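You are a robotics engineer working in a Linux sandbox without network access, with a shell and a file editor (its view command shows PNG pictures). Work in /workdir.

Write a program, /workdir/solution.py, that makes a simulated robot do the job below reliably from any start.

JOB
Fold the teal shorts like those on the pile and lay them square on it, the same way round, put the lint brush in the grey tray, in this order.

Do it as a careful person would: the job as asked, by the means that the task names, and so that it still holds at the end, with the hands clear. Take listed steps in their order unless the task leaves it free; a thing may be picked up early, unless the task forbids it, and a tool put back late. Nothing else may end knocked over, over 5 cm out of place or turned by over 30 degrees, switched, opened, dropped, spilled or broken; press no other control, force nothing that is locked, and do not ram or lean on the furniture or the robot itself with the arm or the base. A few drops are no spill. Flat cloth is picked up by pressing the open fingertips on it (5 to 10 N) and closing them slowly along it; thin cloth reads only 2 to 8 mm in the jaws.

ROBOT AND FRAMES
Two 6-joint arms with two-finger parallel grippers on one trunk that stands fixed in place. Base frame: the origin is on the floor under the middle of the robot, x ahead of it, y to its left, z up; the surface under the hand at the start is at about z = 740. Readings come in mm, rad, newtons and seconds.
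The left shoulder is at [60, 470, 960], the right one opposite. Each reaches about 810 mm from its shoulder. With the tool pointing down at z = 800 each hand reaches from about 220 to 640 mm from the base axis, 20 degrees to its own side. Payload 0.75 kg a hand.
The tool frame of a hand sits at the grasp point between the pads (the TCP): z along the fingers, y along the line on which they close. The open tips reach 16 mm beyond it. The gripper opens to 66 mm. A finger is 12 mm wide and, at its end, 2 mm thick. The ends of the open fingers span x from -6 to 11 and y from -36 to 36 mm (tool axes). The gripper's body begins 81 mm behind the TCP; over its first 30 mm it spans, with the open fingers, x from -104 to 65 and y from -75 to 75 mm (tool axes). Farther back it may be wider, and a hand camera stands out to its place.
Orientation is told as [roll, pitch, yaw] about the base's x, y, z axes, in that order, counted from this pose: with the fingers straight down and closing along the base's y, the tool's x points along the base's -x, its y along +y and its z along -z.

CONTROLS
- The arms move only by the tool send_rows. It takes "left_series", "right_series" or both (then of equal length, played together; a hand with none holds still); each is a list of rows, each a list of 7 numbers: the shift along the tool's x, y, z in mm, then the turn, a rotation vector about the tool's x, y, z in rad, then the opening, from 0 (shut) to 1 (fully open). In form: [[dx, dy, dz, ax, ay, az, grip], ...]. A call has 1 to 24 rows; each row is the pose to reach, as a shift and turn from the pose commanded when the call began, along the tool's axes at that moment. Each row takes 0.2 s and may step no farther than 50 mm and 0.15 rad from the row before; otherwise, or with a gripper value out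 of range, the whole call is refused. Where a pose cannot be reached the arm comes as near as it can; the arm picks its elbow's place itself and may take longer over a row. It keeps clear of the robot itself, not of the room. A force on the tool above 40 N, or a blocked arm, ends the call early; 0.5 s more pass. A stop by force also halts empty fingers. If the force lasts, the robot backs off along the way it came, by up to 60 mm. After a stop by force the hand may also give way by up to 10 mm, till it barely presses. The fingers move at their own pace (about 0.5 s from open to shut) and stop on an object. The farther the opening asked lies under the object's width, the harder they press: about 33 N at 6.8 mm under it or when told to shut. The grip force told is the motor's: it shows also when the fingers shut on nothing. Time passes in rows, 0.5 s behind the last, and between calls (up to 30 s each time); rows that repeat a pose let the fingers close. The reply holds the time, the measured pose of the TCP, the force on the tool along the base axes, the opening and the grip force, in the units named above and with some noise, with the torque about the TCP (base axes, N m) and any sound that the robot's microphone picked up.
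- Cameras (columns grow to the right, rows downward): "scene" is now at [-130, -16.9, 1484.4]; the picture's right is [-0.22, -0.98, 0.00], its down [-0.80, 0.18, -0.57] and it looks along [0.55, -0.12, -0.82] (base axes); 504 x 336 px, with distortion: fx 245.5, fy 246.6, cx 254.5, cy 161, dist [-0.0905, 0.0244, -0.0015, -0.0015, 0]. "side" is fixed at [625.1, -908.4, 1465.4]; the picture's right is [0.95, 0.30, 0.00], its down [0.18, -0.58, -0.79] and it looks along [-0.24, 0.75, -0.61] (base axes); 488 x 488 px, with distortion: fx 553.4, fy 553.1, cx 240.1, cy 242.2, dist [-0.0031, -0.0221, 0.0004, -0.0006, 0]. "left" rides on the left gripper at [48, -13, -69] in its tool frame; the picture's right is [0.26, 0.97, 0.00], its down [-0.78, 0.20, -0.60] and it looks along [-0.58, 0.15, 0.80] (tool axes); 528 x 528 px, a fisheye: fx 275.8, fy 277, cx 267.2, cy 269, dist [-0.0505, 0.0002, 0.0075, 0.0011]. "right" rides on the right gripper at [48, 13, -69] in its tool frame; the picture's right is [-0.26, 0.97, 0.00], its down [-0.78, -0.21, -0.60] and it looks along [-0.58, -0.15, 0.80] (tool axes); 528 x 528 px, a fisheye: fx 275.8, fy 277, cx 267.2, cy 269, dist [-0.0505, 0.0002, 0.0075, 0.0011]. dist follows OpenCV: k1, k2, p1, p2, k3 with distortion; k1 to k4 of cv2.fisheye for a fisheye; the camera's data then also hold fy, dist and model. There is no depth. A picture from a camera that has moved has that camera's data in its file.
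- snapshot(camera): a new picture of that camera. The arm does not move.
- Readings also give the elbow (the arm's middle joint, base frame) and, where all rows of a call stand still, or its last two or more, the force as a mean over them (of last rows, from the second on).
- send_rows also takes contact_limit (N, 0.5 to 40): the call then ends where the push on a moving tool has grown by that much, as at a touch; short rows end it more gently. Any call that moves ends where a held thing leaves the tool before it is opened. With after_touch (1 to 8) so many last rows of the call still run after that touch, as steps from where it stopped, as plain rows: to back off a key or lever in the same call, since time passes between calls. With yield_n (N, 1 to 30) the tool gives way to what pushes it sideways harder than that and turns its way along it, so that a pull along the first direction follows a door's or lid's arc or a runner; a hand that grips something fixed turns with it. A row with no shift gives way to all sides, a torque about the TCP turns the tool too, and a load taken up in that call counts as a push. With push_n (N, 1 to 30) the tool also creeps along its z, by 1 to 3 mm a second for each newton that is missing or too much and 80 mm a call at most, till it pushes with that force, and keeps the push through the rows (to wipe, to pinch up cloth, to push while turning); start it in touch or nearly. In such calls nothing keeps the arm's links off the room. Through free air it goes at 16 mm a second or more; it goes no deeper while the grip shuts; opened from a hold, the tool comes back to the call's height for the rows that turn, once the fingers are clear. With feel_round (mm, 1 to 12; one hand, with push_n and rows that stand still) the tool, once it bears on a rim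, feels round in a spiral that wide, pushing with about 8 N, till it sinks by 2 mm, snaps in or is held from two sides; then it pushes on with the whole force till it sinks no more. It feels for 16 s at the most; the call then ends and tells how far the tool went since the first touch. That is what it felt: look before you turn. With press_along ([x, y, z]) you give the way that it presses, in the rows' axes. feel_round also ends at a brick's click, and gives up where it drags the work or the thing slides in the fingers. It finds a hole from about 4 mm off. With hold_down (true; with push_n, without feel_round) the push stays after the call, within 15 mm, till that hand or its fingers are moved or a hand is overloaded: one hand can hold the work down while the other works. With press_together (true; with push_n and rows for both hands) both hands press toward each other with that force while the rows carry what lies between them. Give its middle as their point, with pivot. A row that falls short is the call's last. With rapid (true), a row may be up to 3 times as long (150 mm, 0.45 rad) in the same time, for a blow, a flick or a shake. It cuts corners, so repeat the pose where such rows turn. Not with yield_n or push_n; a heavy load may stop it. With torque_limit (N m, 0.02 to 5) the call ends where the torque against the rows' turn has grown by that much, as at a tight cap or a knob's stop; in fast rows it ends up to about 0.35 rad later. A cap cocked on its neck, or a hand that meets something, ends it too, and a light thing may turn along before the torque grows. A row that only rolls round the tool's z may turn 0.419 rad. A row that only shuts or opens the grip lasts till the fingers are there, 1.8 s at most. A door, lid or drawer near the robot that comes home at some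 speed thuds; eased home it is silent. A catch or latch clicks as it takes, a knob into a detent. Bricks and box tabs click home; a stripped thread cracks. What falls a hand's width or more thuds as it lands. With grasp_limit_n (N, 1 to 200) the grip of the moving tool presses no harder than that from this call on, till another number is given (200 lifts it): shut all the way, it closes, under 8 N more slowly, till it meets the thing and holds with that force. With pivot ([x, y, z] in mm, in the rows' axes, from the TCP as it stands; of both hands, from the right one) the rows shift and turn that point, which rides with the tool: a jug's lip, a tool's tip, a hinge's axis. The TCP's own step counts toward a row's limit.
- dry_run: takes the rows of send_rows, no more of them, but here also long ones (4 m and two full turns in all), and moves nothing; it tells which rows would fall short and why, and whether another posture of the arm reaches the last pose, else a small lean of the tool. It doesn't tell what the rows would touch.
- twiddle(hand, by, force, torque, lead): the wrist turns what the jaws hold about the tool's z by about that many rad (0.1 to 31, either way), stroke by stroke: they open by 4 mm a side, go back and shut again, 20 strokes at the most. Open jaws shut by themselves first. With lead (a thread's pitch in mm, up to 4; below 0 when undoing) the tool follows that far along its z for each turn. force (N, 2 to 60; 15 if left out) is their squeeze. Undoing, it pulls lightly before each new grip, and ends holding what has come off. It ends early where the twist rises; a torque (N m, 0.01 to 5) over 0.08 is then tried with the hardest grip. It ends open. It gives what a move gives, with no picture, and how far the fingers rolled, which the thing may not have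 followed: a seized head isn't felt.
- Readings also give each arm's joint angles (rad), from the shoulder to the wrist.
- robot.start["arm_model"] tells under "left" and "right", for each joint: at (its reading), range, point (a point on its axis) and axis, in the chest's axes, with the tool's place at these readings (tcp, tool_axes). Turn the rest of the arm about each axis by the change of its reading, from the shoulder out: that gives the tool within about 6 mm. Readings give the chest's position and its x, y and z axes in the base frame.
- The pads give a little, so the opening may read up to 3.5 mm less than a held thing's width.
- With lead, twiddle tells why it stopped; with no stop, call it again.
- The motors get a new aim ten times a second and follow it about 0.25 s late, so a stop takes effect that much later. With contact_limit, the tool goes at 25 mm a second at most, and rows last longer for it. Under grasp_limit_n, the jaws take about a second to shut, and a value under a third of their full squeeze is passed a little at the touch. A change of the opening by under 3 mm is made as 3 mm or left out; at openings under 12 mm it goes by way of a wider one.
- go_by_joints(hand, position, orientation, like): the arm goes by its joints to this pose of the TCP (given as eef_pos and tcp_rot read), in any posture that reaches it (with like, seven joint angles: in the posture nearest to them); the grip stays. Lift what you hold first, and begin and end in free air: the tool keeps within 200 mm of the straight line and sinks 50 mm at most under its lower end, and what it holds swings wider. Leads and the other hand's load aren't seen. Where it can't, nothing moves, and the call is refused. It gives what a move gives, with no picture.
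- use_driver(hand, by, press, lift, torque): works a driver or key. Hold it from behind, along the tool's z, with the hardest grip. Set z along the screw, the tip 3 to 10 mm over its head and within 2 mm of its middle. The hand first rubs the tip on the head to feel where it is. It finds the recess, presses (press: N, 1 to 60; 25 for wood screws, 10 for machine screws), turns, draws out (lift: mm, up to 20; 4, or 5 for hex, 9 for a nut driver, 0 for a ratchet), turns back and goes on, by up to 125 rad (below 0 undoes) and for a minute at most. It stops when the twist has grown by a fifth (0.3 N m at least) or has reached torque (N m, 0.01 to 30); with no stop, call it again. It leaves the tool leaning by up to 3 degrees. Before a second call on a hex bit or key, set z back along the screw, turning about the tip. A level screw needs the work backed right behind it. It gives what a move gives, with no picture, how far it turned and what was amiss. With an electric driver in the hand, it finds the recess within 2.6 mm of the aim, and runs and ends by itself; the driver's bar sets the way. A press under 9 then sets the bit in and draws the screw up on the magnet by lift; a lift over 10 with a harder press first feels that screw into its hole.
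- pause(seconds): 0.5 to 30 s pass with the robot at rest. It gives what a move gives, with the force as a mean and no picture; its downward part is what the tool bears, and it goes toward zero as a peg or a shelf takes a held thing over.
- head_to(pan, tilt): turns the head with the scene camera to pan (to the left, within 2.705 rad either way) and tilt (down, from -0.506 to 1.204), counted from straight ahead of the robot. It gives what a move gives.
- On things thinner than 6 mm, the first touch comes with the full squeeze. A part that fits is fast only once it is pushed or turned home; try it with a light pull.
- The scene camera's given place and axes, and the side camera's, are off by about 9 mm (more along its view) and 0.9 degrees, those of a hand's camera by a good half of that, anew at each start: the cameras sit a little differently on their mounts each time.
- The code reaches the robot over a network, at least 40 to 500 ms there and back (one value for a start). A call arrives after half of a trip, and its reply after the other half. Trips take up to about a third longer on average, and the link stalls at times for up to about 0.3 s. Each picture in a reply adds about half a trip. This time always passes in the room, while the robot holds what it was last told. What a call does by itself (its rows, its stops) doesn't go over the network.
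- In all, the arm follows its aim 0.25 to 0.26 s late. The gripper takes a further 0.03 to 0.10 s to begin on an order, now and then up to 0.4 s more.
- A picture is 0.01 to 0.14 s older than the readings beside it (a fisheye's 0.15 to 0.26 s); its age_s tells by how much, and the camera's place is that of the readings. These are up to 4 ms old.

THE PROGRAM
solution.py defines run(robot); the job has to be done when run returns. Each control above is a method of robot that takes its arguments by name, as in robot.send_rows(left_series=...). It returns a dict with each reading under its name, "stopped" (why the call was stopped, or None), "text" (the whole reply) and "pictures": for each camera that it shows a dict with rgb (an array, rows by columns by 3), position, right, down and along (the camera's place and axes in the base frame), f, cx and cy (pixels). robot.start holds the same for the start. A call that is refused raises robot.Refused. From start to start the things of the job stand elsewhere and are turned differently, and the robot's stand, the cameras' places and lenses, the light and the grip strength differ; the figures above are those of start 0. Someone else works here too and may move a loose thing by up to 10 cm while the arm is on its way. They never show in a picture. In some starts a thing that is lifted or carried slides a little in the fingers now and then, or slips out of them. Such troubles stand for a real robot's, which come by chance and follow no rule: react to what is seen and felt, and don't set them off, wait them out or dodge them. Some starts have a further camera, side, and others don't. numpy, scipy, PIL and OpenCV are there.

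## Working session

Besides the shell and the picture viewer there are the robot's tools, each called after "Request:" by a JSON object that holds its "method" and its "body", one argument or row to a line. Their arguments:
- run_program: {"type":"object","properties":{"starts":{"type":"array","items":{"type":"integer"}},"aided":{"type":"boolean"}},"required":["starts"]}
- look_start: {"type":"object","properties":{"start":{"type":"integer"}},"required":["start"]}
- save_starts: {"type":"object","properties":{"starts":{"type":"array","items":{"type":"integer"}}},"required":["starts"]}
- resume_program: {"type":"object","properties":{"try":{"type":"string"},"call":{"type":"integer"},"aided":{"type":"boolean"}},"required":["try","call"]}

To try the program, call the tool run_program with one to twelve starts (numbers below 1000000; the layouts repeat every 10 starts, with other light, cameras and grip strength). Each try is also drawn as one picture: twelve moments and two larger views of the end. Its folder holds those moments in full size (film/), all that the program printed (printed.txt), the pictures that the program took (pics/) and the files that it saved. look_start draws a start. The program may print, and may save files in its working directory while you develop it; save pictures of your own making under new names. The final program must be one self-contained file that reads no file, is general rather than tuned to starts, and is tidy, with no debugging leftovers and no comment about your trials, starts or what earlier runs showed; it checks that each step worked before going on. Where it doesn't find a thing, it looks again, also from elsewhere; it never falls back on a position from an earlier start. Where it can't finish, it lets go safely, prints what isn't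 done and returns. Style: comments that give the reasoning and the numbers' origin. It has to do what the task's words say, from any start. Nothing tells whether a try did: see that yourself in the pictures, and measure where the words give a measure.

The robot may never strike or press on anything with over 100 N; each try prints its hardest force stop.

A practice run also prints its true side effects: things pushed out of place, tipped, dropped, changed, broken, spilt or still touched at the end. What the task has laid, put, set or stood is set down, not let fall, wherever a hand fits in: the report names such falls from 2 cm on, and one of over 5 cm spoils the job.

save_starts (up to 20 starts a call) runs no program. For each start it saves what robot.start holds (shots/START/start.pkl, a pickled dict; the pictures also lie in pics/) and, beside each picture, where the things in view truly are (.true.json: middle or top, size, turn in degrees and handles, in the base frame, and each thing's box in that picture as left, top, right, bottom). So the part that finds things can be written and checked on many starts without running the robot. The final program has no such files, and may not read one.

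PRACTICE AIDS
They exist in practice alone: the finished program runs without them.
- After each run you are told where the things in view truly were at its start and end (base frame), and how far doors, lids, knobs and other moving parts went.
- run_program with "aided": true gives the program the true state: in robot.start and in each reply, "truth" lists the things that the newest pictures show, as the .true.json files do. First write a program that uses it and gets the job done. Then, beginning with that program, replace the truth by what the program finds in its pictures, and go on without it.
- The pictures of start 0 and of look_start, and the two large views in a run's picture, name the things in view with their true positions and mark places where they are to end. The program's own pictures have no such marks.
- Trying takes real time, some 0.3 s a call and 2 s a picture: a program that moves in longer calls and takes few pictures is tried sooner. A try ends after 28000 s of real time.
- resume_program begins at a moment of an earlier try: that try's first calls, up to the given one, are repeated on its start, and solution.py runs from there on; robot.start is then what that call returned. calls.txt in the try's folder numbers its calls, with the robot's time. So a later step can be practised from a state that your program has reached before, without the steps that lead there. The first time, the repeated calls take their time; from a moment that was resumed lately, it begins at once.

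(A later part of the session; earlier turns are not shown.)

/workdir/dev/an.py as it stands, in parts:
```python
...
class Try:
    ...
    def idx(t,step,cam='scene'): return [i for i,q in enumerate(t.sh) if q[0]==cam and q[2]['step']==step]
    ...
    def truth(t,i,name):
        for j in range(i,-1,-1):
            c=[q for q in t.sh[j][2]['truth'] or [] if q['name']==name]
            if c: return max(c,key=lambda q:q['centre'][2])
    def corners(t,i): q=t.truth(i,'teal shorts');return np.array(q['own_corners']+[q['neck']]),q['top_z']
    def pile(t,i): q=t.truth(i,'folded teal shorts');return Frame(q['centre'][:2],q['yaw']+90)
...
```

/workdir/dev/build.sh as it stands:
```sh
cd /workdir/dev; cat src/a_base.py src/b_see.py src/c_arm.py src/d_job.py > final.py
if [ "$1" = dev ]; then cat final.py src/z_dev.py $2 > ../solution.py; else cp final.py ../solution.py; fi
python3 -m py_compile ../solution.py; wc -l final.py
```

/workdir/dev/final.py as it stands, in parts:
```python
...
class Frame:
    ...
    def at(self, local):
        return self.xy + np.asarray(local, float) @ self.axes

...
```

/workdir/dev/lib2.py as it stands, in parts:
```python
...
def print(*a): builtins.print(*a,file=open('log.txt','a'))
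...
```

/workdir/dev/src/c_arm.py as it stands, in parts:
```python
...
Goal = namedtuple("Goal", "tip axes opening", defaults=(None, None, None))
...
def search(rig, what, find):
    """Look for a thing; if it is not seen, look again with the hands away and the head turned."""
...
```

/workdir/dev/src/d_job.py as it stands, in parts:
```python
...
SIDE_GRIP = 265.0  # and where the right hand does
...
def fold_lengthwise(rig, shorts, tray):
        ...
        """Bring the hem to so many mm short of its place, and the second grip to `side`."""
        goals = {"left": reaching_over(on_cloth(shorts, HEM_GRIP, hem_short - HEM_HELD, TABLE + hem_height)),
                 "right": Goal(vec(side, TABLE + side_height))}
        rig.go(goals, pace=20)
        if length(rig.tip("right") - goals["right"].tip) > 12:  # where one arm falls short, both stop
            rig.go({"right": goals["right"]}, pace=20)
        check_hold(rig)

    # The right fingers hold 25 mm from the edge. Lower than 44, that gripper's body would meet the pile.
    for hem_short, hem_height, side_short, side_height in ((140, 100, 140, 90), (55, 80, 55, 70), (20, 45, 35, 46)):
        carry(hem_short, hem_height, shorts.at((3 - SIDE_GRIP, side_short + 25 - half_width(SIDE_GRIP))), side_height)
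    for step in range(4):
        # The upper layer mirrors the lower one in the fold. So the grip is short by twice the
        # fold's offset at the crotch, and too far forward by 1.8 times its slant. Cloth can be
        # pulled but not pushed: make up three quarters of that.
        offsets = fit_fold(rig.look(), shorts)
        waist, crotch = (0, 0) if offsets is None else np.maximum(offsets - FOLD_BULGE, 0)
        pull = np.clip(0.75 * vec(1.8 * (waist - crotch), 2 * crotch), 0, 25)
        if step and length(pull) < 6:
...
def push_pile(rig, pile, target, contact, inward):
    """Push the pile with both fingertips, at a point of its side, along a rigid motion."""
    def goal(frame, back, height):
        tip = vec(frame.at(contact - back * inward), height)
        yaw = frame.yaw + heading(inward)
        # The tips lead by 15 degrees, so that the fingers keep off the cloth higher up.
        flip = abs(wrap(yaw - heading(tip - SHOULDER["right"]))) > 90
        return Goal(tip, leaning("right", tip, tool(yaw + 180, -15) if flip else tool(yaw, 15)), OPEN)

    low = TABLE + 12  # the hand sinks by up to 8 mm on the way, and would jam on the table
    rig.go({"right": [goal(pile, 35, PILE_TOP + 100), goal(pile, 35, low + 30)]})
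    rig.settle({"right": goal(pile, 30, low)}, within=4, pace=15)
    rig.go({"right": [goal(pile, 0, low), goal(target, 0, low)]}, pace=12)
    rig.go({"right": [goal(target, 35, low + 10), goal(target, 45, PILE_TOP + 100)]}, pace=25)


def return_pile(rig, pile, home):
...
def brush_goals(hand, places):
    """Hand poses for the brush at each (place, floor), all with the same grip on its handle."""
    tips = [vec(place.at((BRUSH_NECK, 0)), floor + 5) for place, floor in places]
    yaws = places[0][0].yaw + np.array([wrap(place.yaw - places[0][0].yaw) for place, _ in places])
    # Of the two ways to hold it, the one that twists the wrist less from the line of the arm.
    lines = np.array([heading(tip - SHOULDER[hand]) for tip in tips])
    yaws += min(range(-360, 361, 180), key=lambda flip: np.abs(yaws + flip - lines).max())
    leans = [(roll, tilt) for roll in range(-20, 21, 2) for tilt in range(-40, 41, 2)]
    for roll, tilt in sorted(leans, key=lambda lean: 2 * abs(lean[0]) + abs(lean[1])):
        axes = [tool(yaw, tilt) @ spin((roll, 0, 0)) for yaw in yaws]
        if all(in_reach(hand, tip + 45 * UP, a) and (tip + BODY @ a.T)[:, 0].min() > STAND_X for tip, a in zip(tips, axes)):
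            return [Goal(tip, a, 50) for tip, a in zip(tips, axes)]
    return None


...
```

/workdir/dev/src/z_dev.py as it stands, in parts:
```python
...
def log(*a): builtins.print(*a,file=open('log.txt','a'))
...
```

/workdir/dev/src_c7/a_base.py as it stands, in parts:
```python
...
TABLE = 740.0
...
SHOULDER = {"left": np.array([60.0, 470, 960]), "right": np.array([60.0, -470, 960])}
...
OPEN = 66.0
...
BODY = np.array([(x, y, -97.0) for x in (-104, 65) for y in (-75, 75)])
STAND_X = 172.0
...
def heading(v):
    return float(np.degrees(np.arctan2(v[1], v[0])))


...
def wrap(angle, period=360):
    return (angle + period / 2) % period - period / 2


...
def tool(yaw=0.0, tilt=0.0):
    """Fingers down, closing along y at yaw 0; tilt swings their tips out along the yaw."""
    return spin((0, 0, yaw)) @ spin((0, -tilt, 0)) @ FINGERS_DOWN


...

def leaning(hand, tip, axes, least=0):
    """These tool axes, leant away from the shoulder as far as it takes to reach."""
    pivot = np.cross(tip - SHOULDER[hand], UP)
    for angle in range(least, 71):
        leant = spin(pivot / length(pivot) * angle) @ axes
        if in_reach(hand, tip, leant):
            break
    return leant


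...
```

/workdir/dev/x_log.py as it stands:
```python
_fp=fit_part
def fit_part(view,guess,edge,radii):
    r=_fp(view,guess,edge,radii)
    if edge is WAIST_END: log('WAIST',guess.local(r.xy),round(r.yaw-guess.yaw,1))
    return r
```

View /tmp/a.png

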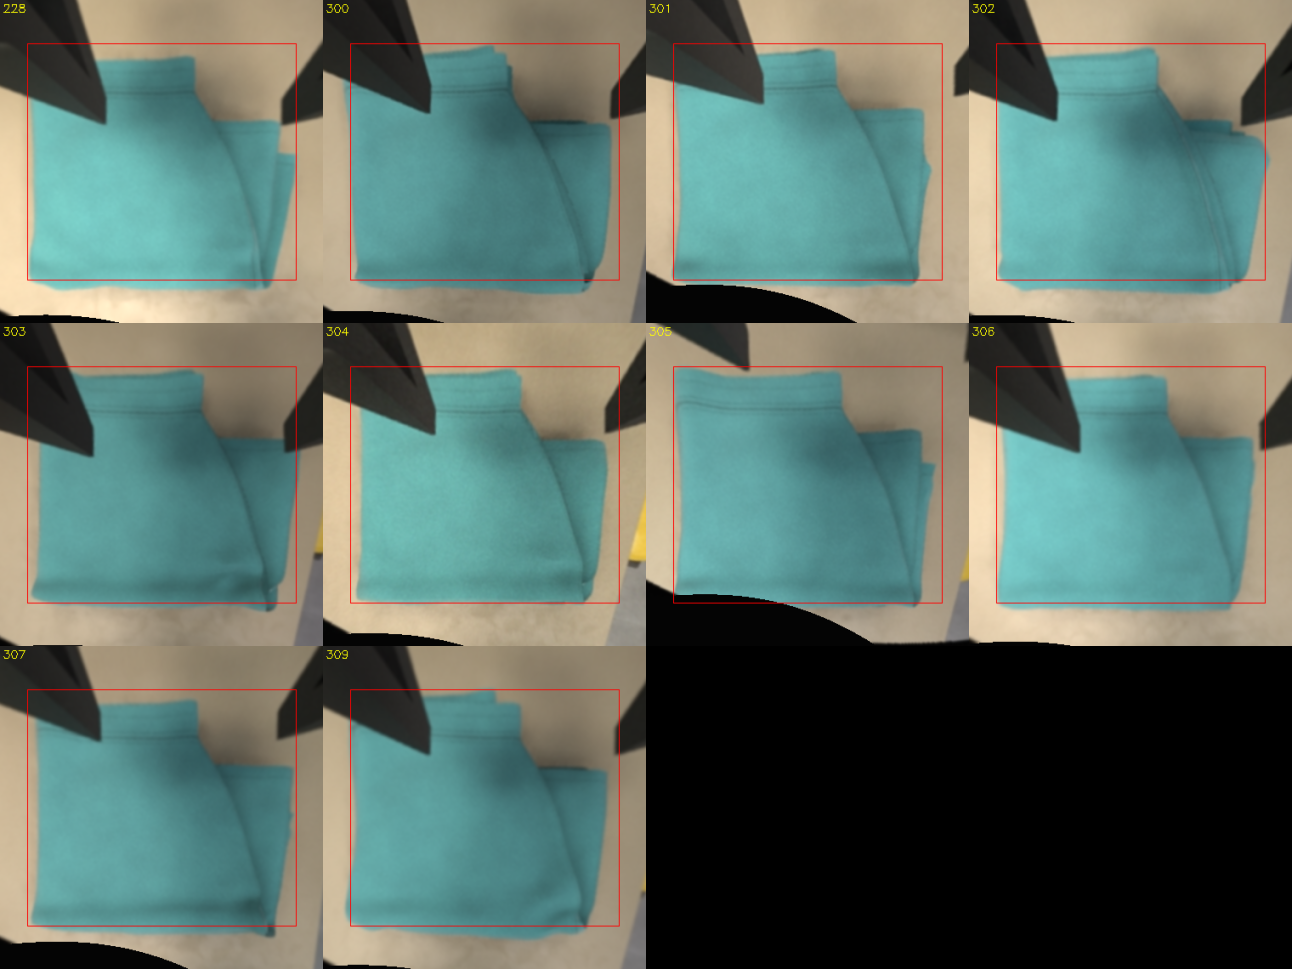

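```bash
cd /workdir/dev; sed -n '/> return_pile/,$p' ../runs/030_start307/log.txt | cut -c1-260 | sed -n '1,22p;48,140p'; grep -E "plan_meeting|slide_pile" ../runs/030_start307/log.txt
```

```text
> return_pile  F(427,-201,4.6) F(639,-405,3.0)
< find_brush F(298,-540,-88.3)
> push_pile  F(427,-201,4.6) F(525,-363,3.3) [-82.8 168.5] [ 0 -1]
      [259.1] r 16  [327.1  -3.2 770.1] e [ -1.4   1.2 -11.9] F [ -5.3 -12.2   2.8] w 63.7 0.0 
      [260.4] r 2  [330.2  -7.8 752.6] e [1.3 1.6 0.6] F [ -8.2 -15.2   2. ] w 63.7 0.0 
      [265.2] r 19  [ 426.5 -194.3  743.2] e [-6.6  5.7 -8.8] F [ 8.8 11.  -4.9] w 63.7 0.0 
      [267.6] r 7  [ 436.7 -164.2  866.3] e [ 6.3 -9.1 -5.7] F [ 0.4  0.2 -5.4] w 63.7 0.1 
< push_pile None
      [271.2] r 13  [ 288.5 -597.8 1011.2] e [ -1.5 -10.3   1.2] F [-0.6  0.7 -4.7] w 63.7 0.1 
   #38 SH [[446,-526,772],[506,-524,776],[574,-391,774],[564,-395,791]] n[547,-206,793] top820 B(268,-591,751,-99,t0) T(441,556,-14) P(433,-370,6) P(428,-366,4)
< find_pile F(444,-374,6.8)
< find_brush F(280,-593,-96.7)
> push_pile  F(444,-374,6.8) F(619,-402,3.4) [-149.    46.7] [1 0]
      [275.9] r 9  [ 259.1 -345.6  785. ] e [2.9 3.6 3. ] F [0.4 1.6 3.4] w 63.7 0.1 
      [277.5] r 3  [ 254.4 -346.7  761.2] e [-6.7  1.8  9.2] F [-5.8 -3.1  7.2] w 63.7 0.1 
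      [278.6] r 2  [ 254.4 -346.4  761.1] e [-6.8  2.1  9.1] F [-6.3 -3.3  8.1] w 63.7 0.1 
      [279.7] r 2  [ 254.5 -346.4  761.1] e [-6.6  2.1  9.1] F [-6.1 -4.4  7.7] w 63.7 0.0 
      [281.2] r 19  [ 261.4 -344.7  758.6] e [-206.1   18.9    6.6] F [ 8.6  0.3 -3.3] w 63.7 0.0 stopped in row 3 (right hand): the force on the tool passed its limit at 45 N (the reading
! push_pile Stopped("stopped in row 3 (right hand): the force on the tool passed its limit at 45 N (the readings are from after the stop) (hand on the robot's body); the commanded pose is now the measured one")
      [284.2] r 10  [ 293.5 -596.9 1003.6] e [ 3.5 -9.4 -6.4] F [-4.6  2.6 -4.4] w 63.7 0.0 
< find_pile F(444,-374,6.7)
< find_brush F(280,-593,-96.6)
      [324.6] r 18  [ 462.3 -368.2  746.7] e [-5.1 -4.6 -5.3] F [-9.1 -2.2  3.1] w 63.7 0.2 
      [327.0] r 7  [ 424.6 -367.8  864.3] e [ 2.2 -1.6 -7.7] F [ 0.5  1.1 -6.2] w 63.7 0.0 
< push_pile None
      [329.6] r 8  [ 289.9 -591.7 1006.5] e [-0.1 -4.2 -3.5] F [-0.9 -0.3 -4. ] w 63.7 0.2 
   #46 SH [[617,-529,772],[677,-526,776],[742,-391,774],[731,-395,791]] n[709,-206,793] top820 B(268,-591,751,-99,t0) T(441,556,-14)
< find_pile F(616,-379,7.3)
< find_brush F(281,-593,-96.4)
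> push_pile  F(616,-379,7.3) F(633,-405,3.2) [-54.2 168.5] [ 0 -1]
      [335.3] r 15  [ 530.6 -183.3  772.7] e [-5.4  0.8 -9.3] F [-12.9  -8.6   2.8] w 63.7 0.0 
      [336.7] r 2  [ 539.5 -189.3  753.4] e [ 2.9 -0.3  1.4] F [-13.2  -8.7   2. ] w 63.7 0.1 
      [339.6] r 7  [ 563.9 -227.1  753.2] e [-5.9 13.1  1.2] F [-17.6  -6.7   2.8] w 65.6 0.0 
      [341.8] r 6  [ 572.1 -210.8  853.5] e [  4.7 -15.6 -18.5] F [ 1.1  1.1 -5.1] w 66.0 0.1 
< push_pile None
      [345.4] r 13  [ 291.8 -598.6 1015. ] e [  1.8 -11.1   5. ] F [ 4.4 -3.1  0.5] w 66.0 0.0 
   #48 SH [[624,-551,770],[684,-547,776],[747,-411,774],[737,-416,791]] n[713,-227,793] top820 B(268,-591,751,-99,t0) T(441,556,-14)
< find_pile F(619,-397,9.2)
< find_brush F(280,-593,-96.5)
> push_pile  F(619,-397,9.2) F(638,-403,6.6) [-149.   104.5] [1 0]
      [350.1] r 10  [ 420.7 -315.1  786.4] e [-0.2  8.1  4.4] F [1.6 1.2 2.1] w 66.0 0.1 
      [351.7] r 3  [ 420.6 -323.4  748.3] e [-5.2 -0.9 -3.7] F [-5.9 -2.1  3.4] w 66.0 0.0 
      [353.1] r 2  [ 425.3 -323.4  749.7] e [-0.4 -0.9 -2.3] F [-3.5 -2.  -0.7] w 66.0 0.0 
      [355.2] r 5  [ 475.4 -313.   755.4] e [-3.   3.2  3.4] F [-10.5  -4.    4.4] w 65.8 0.0 
      [357.6] r 7  [ 435.4 -327.3  862.8] e [ 1.7 -5.9 -9.2] F [-0.1  0.  -7.5] w 66.0 0.1 
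< push_pile None
      [360.3] r 9  [ 289.2 -591.1 1007.6] e [-0.8 -3.6 -2.4] F [ 1.1  0.5 -4.9] w 66.0 0.1 
   #50 SH [[632,-552,770],[692,-549,776],[758,-415,774],[748,-420,791]] n[728,-230,792] top820 B(268,-591,751,-99,t0) T(441,556,-14)
< find_pile F(628,-397,8.4)
< return_pile F(628,-397,8.4)
> put_brush_in_tray  F(440,559,-12.7)
< find_brush F(281,-593,-96.5)
< find_tray F(440,559,-13.1)
> carry_brush  right F(281,-593,-96.5) F(340,0,180.0) 740.0
> take_brush  right F(281,-593,-96.5) F(340,0,180.0) 740.0
      [369.3] r 11  [ 285.7 -616.7  881.3] e [ 7.5 -3.7  6.3] F [ 0.8 -0.2  4.4] w 50.0 0.0 
      [370.7] r 2  [ 276.9 -614.2  825.4] e [-1.3 -1.2  0.4] F [ 2.2 -0.4  2.3] w 50.0 0.0 
< find_brush F(276,-590,-98.1)
      [374.3] r 2  [ 275.1 -611.9  774. ] e [ 2.1 -1.7 -1. ] F [ 2.5 -0.9  3.5] w 50.0 0.1 
      [375.6] r 2  [ 272.4 -610.   772.6] e [-0.6  0.1 -2.4] F [ 3.6 -2.   0.3] w 50.0 0.0 
< brush_lies_at True
      [379.4] r 3  [ 273.2 -610.7  749.3] e [ 0.2 -0.5  4.3] F [ 1.9 -1.8  3.7] w 50.0 0.1 
      [380.7] r 2  [ 272.7 -610.2  744. ] e [-0.3 -0.  -1. ] F [ 2.1 -1.9  3.1] w 50.0 0.0 
      [382.1] r 1  [ 272.7 -609.8  743.6] e [ 0.   0.4 -0.4] F [-0.1 -0.3  6.4] w 19.1 23.3 
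< take_brush (([ 273.  -610.2  745. ],[[-0.1 -1.   0. ]
 [-1.   0.1  0. ]
 [ 0.   0.  -1. ]],50.0),([320.   0. 745.],[[-1.  0.  0.]
 [ 0.  1.  0.]
 [ 0.  0. -1.]],50.0))
      [383.6] r 3  [ 267.5 -606.4  788.1] e [-5.5  3.8 -6.9] F [-0.3  1.5 -6. ] w 19.1 23.0 
      [385.0] r 2  [ 271.7 -609.3  795.4] e [-1.3  0.9  0.4] F [-0.3  0.4 -7.7] w 19.1 22.5 
> set_down  right ([320.   0. 745.],[[-1.  0.  0.]
 [ 0.  1.  0.]
 [ 0.  0. -1.]],50.0) 795.0
      [390.8] r 24  [ 313.4 -134.1  790.9] e [ 4.3  3.5 -4.2] F [-5.  -6.4  0.1] w 19.1 22.9 
      [393.1] r 7  [323.4   4.9 790.4] e [ 3.4  4.9 -4.6] F [ -6.9 -11.1   1.3] w 19.1 23.1 
      [394.5] r 2  [320.4  -0.5 787.8] e [ 0.4 -0.5 -7.2] F [ 5.   6.9 -4.2] w 19.1 23.4 
      [395.8] r 2  [319.9  -2.2 790.5] e [-0.1 -2.2 -4.5] F [ 7.9 14.8 -4.3] w 19.1 23.0 
      [397.2] r 2  [319.4  -0.2 794.8] e [-0.6 -0.2 -0.2] F [ 6.4 13.4 -5.2] w 19.1 22.6 
      [399.4] r 5  [322.8   6.7 764.5] e [ 2.8  6.7 19.5] F [1.5 2.3 1.6] w 19.1 23.0 
      [400.8] r 2  [320.9   3.3 748.2] e [0.9 3.3 3.2] F [0.1 2.4 4.9] w 19.2 23.0 
      [402.2] r 2  [319.   -0.2 742.9] e [-1.  -0.2 -2.1] F [2.8 5.7 4.3] w 19.2 23.4 
< set_down True
      [403.6] r 2  [319.2  -1.7 741.6] e [ 0.2 -1.6 -1.2] F [0.5 3.6 2.8] w 36.4 0.0 
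      [405.2] r 3  [314.8 -10.2 781.5] e [ -4.4  -8.5 -20.2] F [ 0.9  0.3 -6.3] w 36.4 0.0 
< carry_brush None
      [409.3] r 16  [ 291.7 -601.3 1004.9] e [  1.7 -13.8  -5.1] F [-5.2  2.9 -4.3] w 64.4 0.0 
   #58 SH [[632,-552,770],[692,-549,776],[758,-415,774],[748,-420,791]] n[728,-230,792] top820 B(335,-5,751,-180,t0) T(441,556,-14)
< find_brush F(338,-3,-178.8)
< find_tray F(440,559,-13.0)
> carry_brush  left F(338,-3,-178.8) F(440,559,-193.0) 744.0
> take_brush  left F(338,-3,-178.8) F(440,559,-193.0) 744.0
      [415.8] l 14  [333.7 -10.5 864.7] e [ 15.3  -7.1 -10.3] F [-6.3 10.5 -0.7] w 49.0 0.1 
      [417.0] l 1  [322.1  -7.  829.3] e [ 3.7 -3.6  4.3] F [ 0.7 -0.9  3.1] w 49.0 0.1 
< find_brush F(340,-6,-178.3)
      [420.6] l 2  [319.7  -5.9 776.6] e [-0.2  0.9  1.6] F [-0.1 -1.   3.8] w 49.0 0.1 
< brush_lies_at True
      [424.6] l 4  [318.   -4.  743.5] e [-1.9  2.9 -1.5] F [-3.2  6.5  3.3] w 49.0 0.1 
      [426.0] l 2  [318.7  -6.7 743.1] e [-1.1  0.1 -1.9] F [-6.3  9.6  2.3] w 49.0 0.0 
      [427.8] l 1  [318.9  -6.9 743.1] e [ 0.1 -0.2  0. ] F [-4.2  7.5  3.7] w 19.1 23.0 
< take_brush (([319.9  -6.8 745. ],[[-1. -0.  0.]
 [-0.  1.  0.]
 [ 0.  0. -1.]],50.0),([420.9 563.7 749. ],[[-1.   0.2  0. ]
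 [ 0.2  1.   0. ]
 [ 0.   0.  -1. ]],50.0))
      [429.6] l 4  [317.3  -3.5 801.1] e [ -2.6   3.3 -18.9] F [ 0.8 -2.3 -5.6] w 19.1 22.9 
      [431.0] l 2  [320.7  -6.3 820.5] e [0.8 0.5 0.5] F [ 0.6 -1.8 -5.1] w 20.5 0.0 
> set_down  left ([420.9 563.7 749. ],[[-1.   0.2  0. ]
 [ 0.2  1.   0. ]
 [ 0.   0.  -1. ]],50.0) 820.0
      [432.4] l 24  [323.1  -5.1 827. ] e [ -80.5 -470.5    7. ] F [-5.5 10.7  0. ] w 0.0 17.3 stopped in row 1 (left hand): the held thing left the tool; the commanded pose is now the 
! set_down Stopped('stopped in row 1 (left hand): the held thing left the tool; the commanded pose is now the measured one')
! carry_brush Stopped('stopped in row 1 (left hand): the held thing left the tool; the commanded pose is now the measured one')
> let_go 
      [433.8] l 1  [323.2  -5.3 827.1] e [ 0.  -0.3  0.1] F [-5.5 10.8  0.3] w 50.4 0.1 
< plan_meeting None
< plan_meeting (F(430,-200,10.0),F(744,298,0.0))
> slide_pile  F(639,-405,3.0) F(430,-200,10.0)
< slide_pile F(428,-199,4.9)
```

View /workdir/runs/030_start307/film.png

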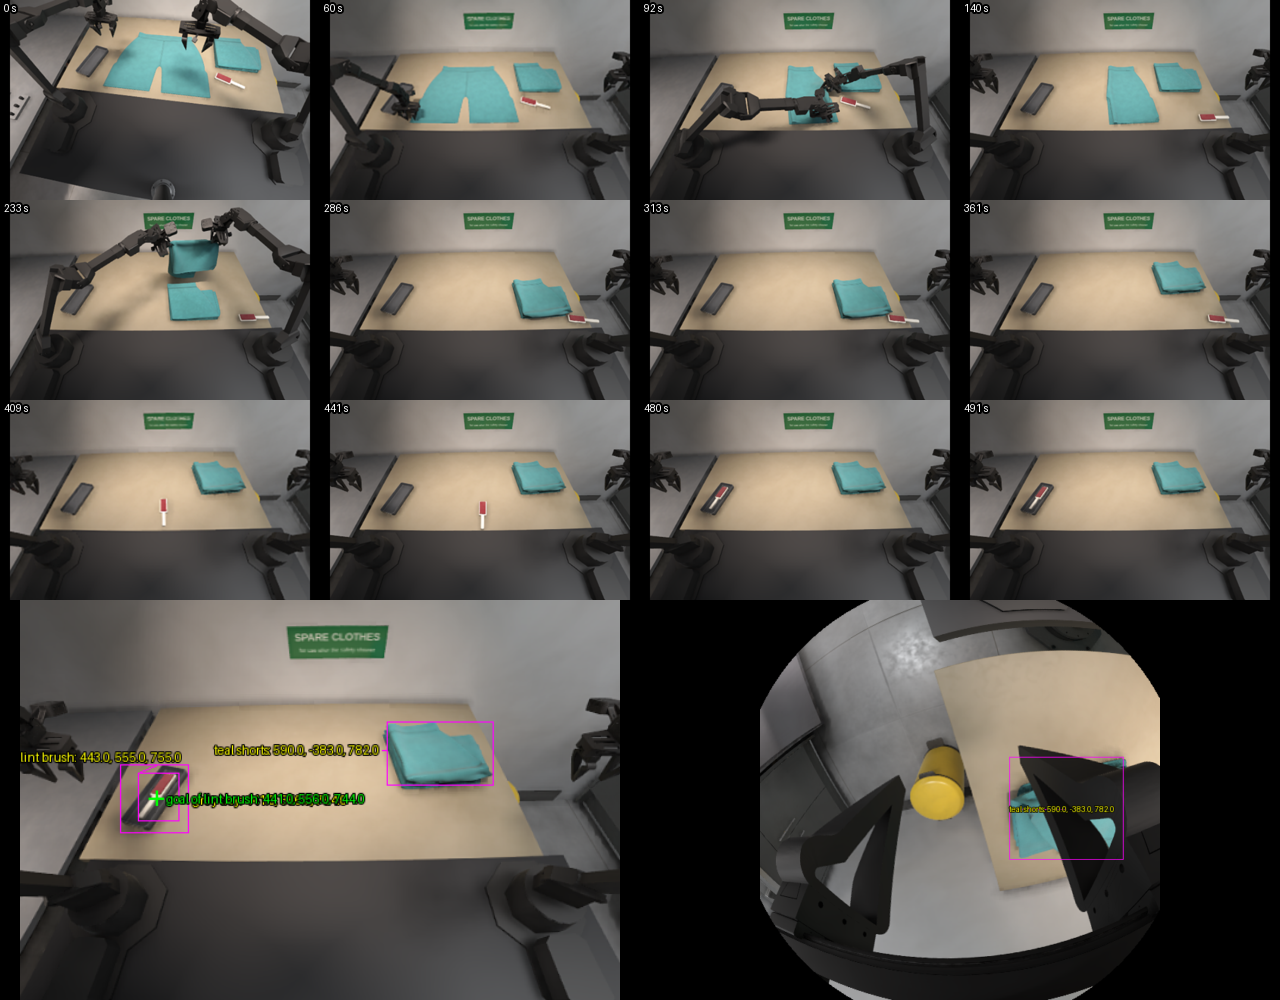

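```bash
cd /workdir/dev; cat > q11.py <<'EOF'
import re,glob,sys,numpy as np
for d in sorted(sum([glob.glob(f'/workdir/runs/{r}_start*') for r in sys.argv[1:]],[]),key=lambda d:(int(d.split('start')[1])%10,d)):
    t=open(d+'/log.txt').read()
    if '> return_pile' not in t: continue
    pre=t[:t.index('> return_pile')]
    t=t[t.index('> return_pile'):t.index('< return_pile')] if '< return_pile' in t else ''
    out=[];B=re.findall(r'B\((-?\d+),(-?\d+)',pre)[-1]
    home=re.search(r'return_pile  F\(.*?\) F\((.*?)\)',t).group(1)
    for m in re.finditer(r'> push_pile  F\((.*?)\) F\((.*?)\) \[(.*?)\] \[(.*?)\](.*?)< find_pile F\((.*?)\)',t,re.S):
        a,b,c=(np.array(m.group(i).split(','),float) for i in (1,2,6))
        s={(0,-1):'L',(1,0):'N',(0,1):'R'}[tuple(map(int,m.group(4).split()))]
        bb=re.findall(r'B\((-?\d+),(-?\d+)',m.group(5))
        out.append(f"{s}({a[0]:.0f},{a[1]:.0f},{a[2]:.0f})want({b[0]-a[0]:.0f},{b[1]-a[1]:.0f})got({c[0]-a[0]:.0f},{c[1]-a[1]:.0f})"+(f" B{bb[0][0]},{bb[0][1]}" if bb and bb[0]!=B else ''))
        if bb: B=bb[0]
    print(d[14:].replace('_start',':'),'B0',re.findall(r'B\((-?\d+,-?\d+)',pre)[-1],'H',home,' '.join(out))
EOF
python3 q11.py 027 028 030
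```

```text
027:210 B0 282,-457 H 587,-536,10.2 L(451,-234,17)want(70,-156)got(56,-161) L(507,-395,18)want(80,-141)got(39,-148) N(546,-543,14)want(41,7)got(38,13)
028:220 B0 282,-457 H 586,-540,10.0 L(456,-238,14)want(68,-158)got(58,-166) L(514,-404,16)want(72,-136)got(64,-139)
030:300 B0 282,-457 H 585,-540,9.9 L(456,-241,16)want(67,-158)got(56,-161) L(512,-402,17)want(73,-138)got(51,-142) N(563,-544,12)want(22,4)got(12,2)
027:211 B0 262,-344 H 529,-390,4.7 L(482,-211,12)want(43,-165)got(41,-169)
028:221 B0 262,-344 H 529,-385,5.1 L(484,-207,12)want(41,-165)got(41,-165)
030:301 B0 261,-343 H 532,-387,5.1 L(485,-207,13)want(43,-164)got(37,-167)
027:212 B0 245,-437 H 478,-482,8.5 L(434,-211,12)want(27,-168)got(41,-169) L(475,-380,13)want(3,-102)got(15,-100)
028:222 B0 245,-437 H 478,-481,8.5 L(431,-206,11)want(28,-167)got(36,-164) L(467,-370,13)want(11,-111)got(19,-107)
030:302 B0 245,-437 H 471,-484,8.2 L(433,-203,10)want(23,-169)got(29,-173) L(462,-376,12)want(9,-108)got(16,-110)
027:213 B0 298,-362 H 611,-465,10.4 L(456,-225,16)want(96,-149)got(96,-141) L(552,-366,13)want(59,-99)got(36,-113) N(588,-479,13)want(23,14)got(9,12)
028:223 B0 298,-362 H 612,-462,10.3 L(459,-227,17)want(97,-148)got(91,-140) L(550,-367,13)want(62,-95)got(34,-98) N(584,-465,14)want(28,3)got(21,5)
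030:303 B0 298,-362 H 615,-462,10.2 L(473,-223,16)want(90,-152)got(88,-142) L(561,-365,14)want(54,-97)got(30,-98) N(591,-463,14)want(24,1)got(15,1)
027:214 B0 282,-419 H 571,-417,9.7 L(450,-242,15)want(103,-149)got(54,-163) N(504,-405,14)want(67,-12)got(53,-1) B338,-3
028:224 B0 282,-419 H 573,-422,10.1 L(446,-242,13)want(106,-149)got(55,-163) N(501,-405,14)want(72,-16)got(58,1) B340,3 L(559,-404,13)want(14,-18)got(4,-17)
030:304 B0 282,-419 H 568,-419,9.7 L(449,-243,13)want(102,-151)got(62,-158) N(511,-401,14)want(56,-13)got(38,3) B339,3 L(549,-398,11)want(16,-22)got(7,-24)
027:215 B0 282,-538 H 651,-441,12.5 L(449,-233,16)want(127,-141)got(59,-172) N(508,-405,18)want(138,-21)got(122,9) L(630,-396,16)want(21,-45)got(18,-47)
028:225 B0 291,-540 H 643,-448,12.0 L(447,-230,16)want(127,-141)got(62,-168) N(509,-398,18)want(125,-20)got(111,2) L(620,-396,17)want(23,-52)got(18,-54)
030:305 B0 283,-534 H 648,-447,12.1 L(448,-232,15)want(125,-143)got(63,-167) N(511,-399,19)want(126,-17)got(112,-3) L(623,-402,16)want(25,-45)got(32,-48)
027:216 B0 250,-435 H 509,-437,-5.3 L(433,-191,4)want(51,-167)got(41,-166) L(474,-357,3)want(35,-80)got(5,-76) N(479,-433,1)want(30,-4)got(25,0) B334,-7
028:226 B0 250,-435 H 501,-441,-5.4 L(433,-200,3)want(48,-168)got(18,-173) L(451,-373,1)want(35,-69)got(8,-74) N(459,-447,4)want(42,6)got(30,7) B339,-5
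030:306 B0 250,-435 H 506,-445,-5.3 L(430,-211,2)want(54,-168)got(0,-172) N(430,-383,-0)want(76,-39)got(29,-4) B336,-2 L(459,-387,0)want(30,-58)got(8,-63) N(467,-450,2)want(39,5)got(28,5)
027:217 B0 281,-543 H 634,-401,2.8 L(430,-205,4)want(97,-163)got(20,-172) B280,-543 N(450,-377,7)want(173,-23)got(166,-6) L(616,-383,8)want(14,-19)got(6,-21)
028:227 B0 285,-540 H 631,-405,2.3 L(429,-206,6)want(102,-160)got(39,-170) N(468,-376,9)want(163,-29)got(160,-21)
030:307 B0 284,-539 H 639,-405,3.0 L(427,-201,5)want(98,-162)got(17,-173) B268,-591 N(444,-374,7)want(175,-28)got(0,0) N(444,-374,7)want(175,-28)got(0,0) N(444,-374,7)want(175,-28)got(0,0) N(444,-374,7)want(175,-28)got(172,-5) L(616,-379,7)want(17,-26)got(3,-18) N(619,-397,9)want(19,-6)got(9,0)
027:218 B0 285,-400 H 577,-382,-8.5 L(441,-197,2)want(91,-167)got(82,-168) N(523,-365,-5)want(54,-17)got(45,-3)
030:228 B0 285,-400 H 580,-384,-8.5 L(448,-195,-2)want(77,-173)got(44,-174) N(492,-369,-4)want(88,-15)got(83,-4) B338,1
027:219 B0 284,-496 H 571,-496,12.5 L(454,-237,18)want(70,-156)got(60,-154) L(514,-391,19)want(57,-105)got(39,-101)
028:229 B0 284,-496 H 567,-502,12.0 L(454,-243,16)want(68,-157)got(55,-160) L(509,-403,18)want(58,-99)got(28,-104) N(537,-507,16)want(30,5)got(18,5)
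030:309 B0 284,-496 H 569,-499,11.9 L(454,-244,17)want(70,-156)got(58,-157) L(512,-401,18)want(57,-98)got(36,-99) N(548,-500,14)want(21,1)got(9,3)
```

```bash
cd /workdir/dev; python3 - <<'EOF'
p='src/a_base.py'; s=open(p).read()
s=s.replace('''def leaning(hand''','''def clears_stand(tip, axes, margin=0):
    return (tip + BODY @ axes.T)[:, 0].min() > STAND_X + margin


def leaning(hand''')
open(p,'w').write(s)
p='src/d_job.py'; s=open(p).read()
s=s.replace("and (tip + BODY @ a.T)[:, 0].min() > STAND_X for","and clears_stand(tip, a) for")
old=s[s.index("        # The tips lead by 15 degrees"):s.index("    low = TABLE + 12")]
new='''        flip = abs(wrap(yaw - heading(tip - SHOULDER["right"]))) > 90
        # The tips lead by 15 degrees, so that the fingers keep off the cloth higher up; less where
        # the gripper would then lean against the stand. 12 mm cover the arm's errors.
        for lead in range(15, -31, -3):
            axes = leaning("right", tip, tool(yaw + 180, -lead) if flip else tool(yaw, lead))
            if clears_stand(tip, axes, 12):
                break
        return Goal(tip, axes, OPEN)

'''
s=s.replace(old,new)
open(p,'w').write(s)
EOF
sed -n '/^def push_pile/,/^def return_pile/p' src/d_job.py; cat an.py
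cat > q12.py <<'EOF'
from an import *
rows=[]
for run in sys.argv[1:]:
  for d in sorted(glob.glob(f'/workdir/runs/{run}_start*'),key=lambda d:int(d.split('start')[1])):
    s=int(d.split("start")[1]);t=Try(run,s)
    if not t.idx("take_crease"): continue
    o=[]
    for i in (t.idx('fold_lengthwise')[-2],t.idx('fold_lengthwise')[-1],t.idx('take_crease')[0],t.idx('lay_on_pile')[0],len(t.sh)-1):
        while t.truth(i,'teal shorts') is None: i-=1
        C,_=t.corners(i);v=C[2,:2]-C[4,:2];v/=np.linalg.norm(v);x=np.array([-v[1],v[0]]);x*=np.sign(x[0])
        dd=C[3,:2]-C[2,:2];o+= [dd@x,-dd@v]
    rows.append(o);print(s,np.round(o))
print(np.mean(rows,0).round(1),np.std(rows,0).round(1))
EOF
python3 q12.py 027 028 030
```

```text
def push_pile(rig, pile, target, contact, inward):
    """Push the pile with both fingertips, at a point of its side, along a rigid motion."""
    def goal(frame, back, height):
        tip = vec(frame.at(contact - back * inward), height)
        yaw = frame.yaw + heading(inward)
        flip = abs(wrap(yaw - heading(tip - SHOULDER["right"]))) > 90
        # The tips lead by 15 degrees, so that the fingers keep off the cloth higher up; less where
        # the gripper would then lean against the stand. 12 mm cover the arm's errors.
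        for lead in range(15, -31, -3):
            axes = leaning("right", tip, tool(yaw + 180, -lead) if flip else tool(yaw, lead))
            if clears_stand(tip, axes, 12):
                break
        return Goal(tip, axes, OPEN)

    low = TABLE + 12  # the hand sinks by up to 8 mm on the way, and would jam on the table
    rig.go({"right": [goal(pile, 35, PILE_TOP + 100), goal(pile, 35, low + 30)]})
    rig.settle({"right": goal(pile, 30, low)}, within=4, pace=15)
    rig.go({"right": [goal(pile, 0, low), goal(target, 0, low)]}, pace=12)
    rig.go({"right": [goal(target, 35, low + 10), goal(target, 45, PILE_TOP + 100)]}, pace=25)


def return_pile(rig, pile, home):
import pickle,glob,sys,time
from PIL import Image
exec(open('/workdir/dev/final.py').read())
np.set_printoptions(precision=0,suppress=True,linewidth=220)
from lay import LAY
from mont import mont
class Try:
    def __init__(t,run,s):
        t.s=s;t.d=f'/workdir/runs/{run}_start{s}';t.sh=pickle.load(open(t.d+'/shots.pkl','rb'));t.fs=[f for f in sorted(glob.glob(t.d+'/pics/*.png')) if '/000_' not in f]
        t.log=open(t.d+'/log.txt').read().splitlines();l=[x for x in t.log if x.startswith('< calibrate')]
        if l:
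            e=eval(l[0].split('F')[1]);t.E=Frame(e[:2],e[2]);xh,y0=LAY[s%10][:2];t.T=Frame((xh+480,y0),0)
    def idx(t,step,cam='scene'): return [i for i,q in enumerate(t.sh) if q[0]==cam and q[2]['step']==step]
    def view(t,i):
        c,p,r=t.sh[i];v=View({**p,'rgb':np.array(Image.open(t.fs[i]))})
        if c=='scene': return true_head_view(v,r['head_errors'])
        if c=='side': return v
        return Reading(r,c,pickle.load(open(f'/workdir/shots/{t.s%10}/start.pkl','rb'))['arm_model'][c]).true_view(v,r['errors'][c])
    def truth(t,i,name):
        for j in range(i,-1,-1):
            c=[q for q in t.sh[j][2]['truth'] or [] if q['name']==name]
            if c: return max(c,key=lambda q:q['centre'][2])
    def corners(t,i): q=t.truth(i,'teal shorts');return np.array(q['own_corners']+[q['neck']]),q['top_z']
    def pile(t,i): q=t.truth(i,'folded teal shorts');return Frame(q['centre'][:2],q['yaw']+90)
    def mine(t,F): return Frame(t.E.at(t.T.local(F.xy)),F.yaw+t.E.yaw)
    def half(t,i):
        C=t.corners(i)[0][[1,2],:2];a=heading(C[1]-C[0])-heading((479,119));F=Frame((0,0),a);return Frame(C.mean(0)-F.at((-240.5,-257.5)),a)
    def crop(t,i,F,z,half=(220,220),k=1):
        g=-np.moveaxis(np.mgrid[-half[0]:half[0]:1/k,-half[1]:half[1]:1/k],0,-1);v=t.view(i);P=F.at(g)
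        im=v.colours(v.project(np.dstack([P,np.full(P.shape[:2],z)])));return np.ascontiguousarray(np.uint8(np.clip(np.moveaxis(im,0,-1)*1.2,0,255)))
210 [ -5.  11.  -5.  11.  -5.  12.  25.  16. -13.   8.]
211 [-6.  4. -6.  4. -7.  6. 14. 11. -4.  8.]
212 [-14.  -3. -13.  -3. -15.  -2.  30. -18. -34. -23.]
213 [ -5.   1. -10.  -7. -12.  -7.  28.  -3. -15. -18.]
214 [ -3.  -1.  -3.  -1.  -3.  -0.  22.   3. -13.  -7.]
215 [ -7.  -2.  -7.  -2.  -6.  -2.  25.   1. -15. -13.]
216 [-4.  7. -3.  7. -4.  7. 28. -8. -9. -3.]
217 [-10.  -8.  -9.  -9. -10.  -7.  22.  -4. -18. -17.]
218 [ -8.  -2.  -8.  -2.  -9.  -2.  26.  -1. -10.  -2.]
219 [-5.  0. -5.  0. -5.  1. 24. -4. -9. -6.]
220 [ -0.   2.   0.   0.  -1.   4. -12.  -5. -16. -10.]
221 [-11.  -3. -11.  -4. -12.  -1. -13.  -1. -13.  -4.]
222 [-18.   1. -18.   1. -18.  -0. -19.   0. -23.   1.]
223 [ -9. -10.  -9. -10. -10.  -8. -11.  -9. -12.  -6.]
224 [-11.  -7. -11.  -7. -11.  -6. -15. -14. -19. -25.]
225 [ -8.  -6.  -7.  -7.  -8.  -7.  -7.  -8. -10. -22.]
226 [-4. -1. -4. -1. -4. -0. -4. -0. -3.  1.]
227 [-12.  -7. -12.  -6. -13.  -4. -20.  -9. -24. -12.]
229 [ -3.   0.  -3.   0.  -4.  -0. -10.  -6. -12.  -5.]
228 [-10.  -6.  -9.  -8.  -9.  -8.  -8.  -9.  -7. -14.]
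300 [ -6.   8.  -6.   8.  -6.   8. -12.   5. -22. -12.]
301 [ -6.  -6.  -6.  -5.  -7.  -4. -12. -10. -13.  -9.]
302 [-16.  -0. -15.  -0. -16.  -1. -20.  -0. -21.   3.]
303 [-10.   5. -10.   4. -11.   6. -17.   2. -17.  -4.]
304 [-13.  -0. -13.  -0. -13.   1. -15.  -2. -19.  -2.]
305 [ -8.  -6.  -8.  -6.  -8.  -5.  -8.  -7. -13. -16.]
306 [ -6.  -5.  -6.  -5.  -6.  -5. -10.  -9. -12. -12.]
307 [ -8.  -7.  -8.  -7. -10.  -6. -10.  -6. -11.  -3.]
309 [-12.  -4. -12.  -4. -12.  -4. -20. -17. -29. -28.]
[ -8.  -2.  -8.  -2.  -9.  -1.   0.  -4. -15.  -9.] [ 4.  5.  4.  5.  4.  5. 18.  7.  7.  9.]
```

```bash
cd /workdir/dev; python3 - <<'EOF'
p='src/d_job.py'; s=open(p).read()
s=s.replace("""    # The right fingers hold 25 mm from the edge. Lower than 44, that gripper's body would meet the pile.
""","""    # The right fingers hold 25 mm from the edge and, as the seam sags, 10 mm higher up it than they
    # aimed. Lower than 44, that gripper's body would meet the pile.
""")
s=s.replace("shorts.at((3 - SIDE_GRIP,","shorts.at((10 - SIDE_GRIP,")
open(p,'w').write(s)
EOF
sh build.sh dev x_log.py
```

```text
1195 final.py
```

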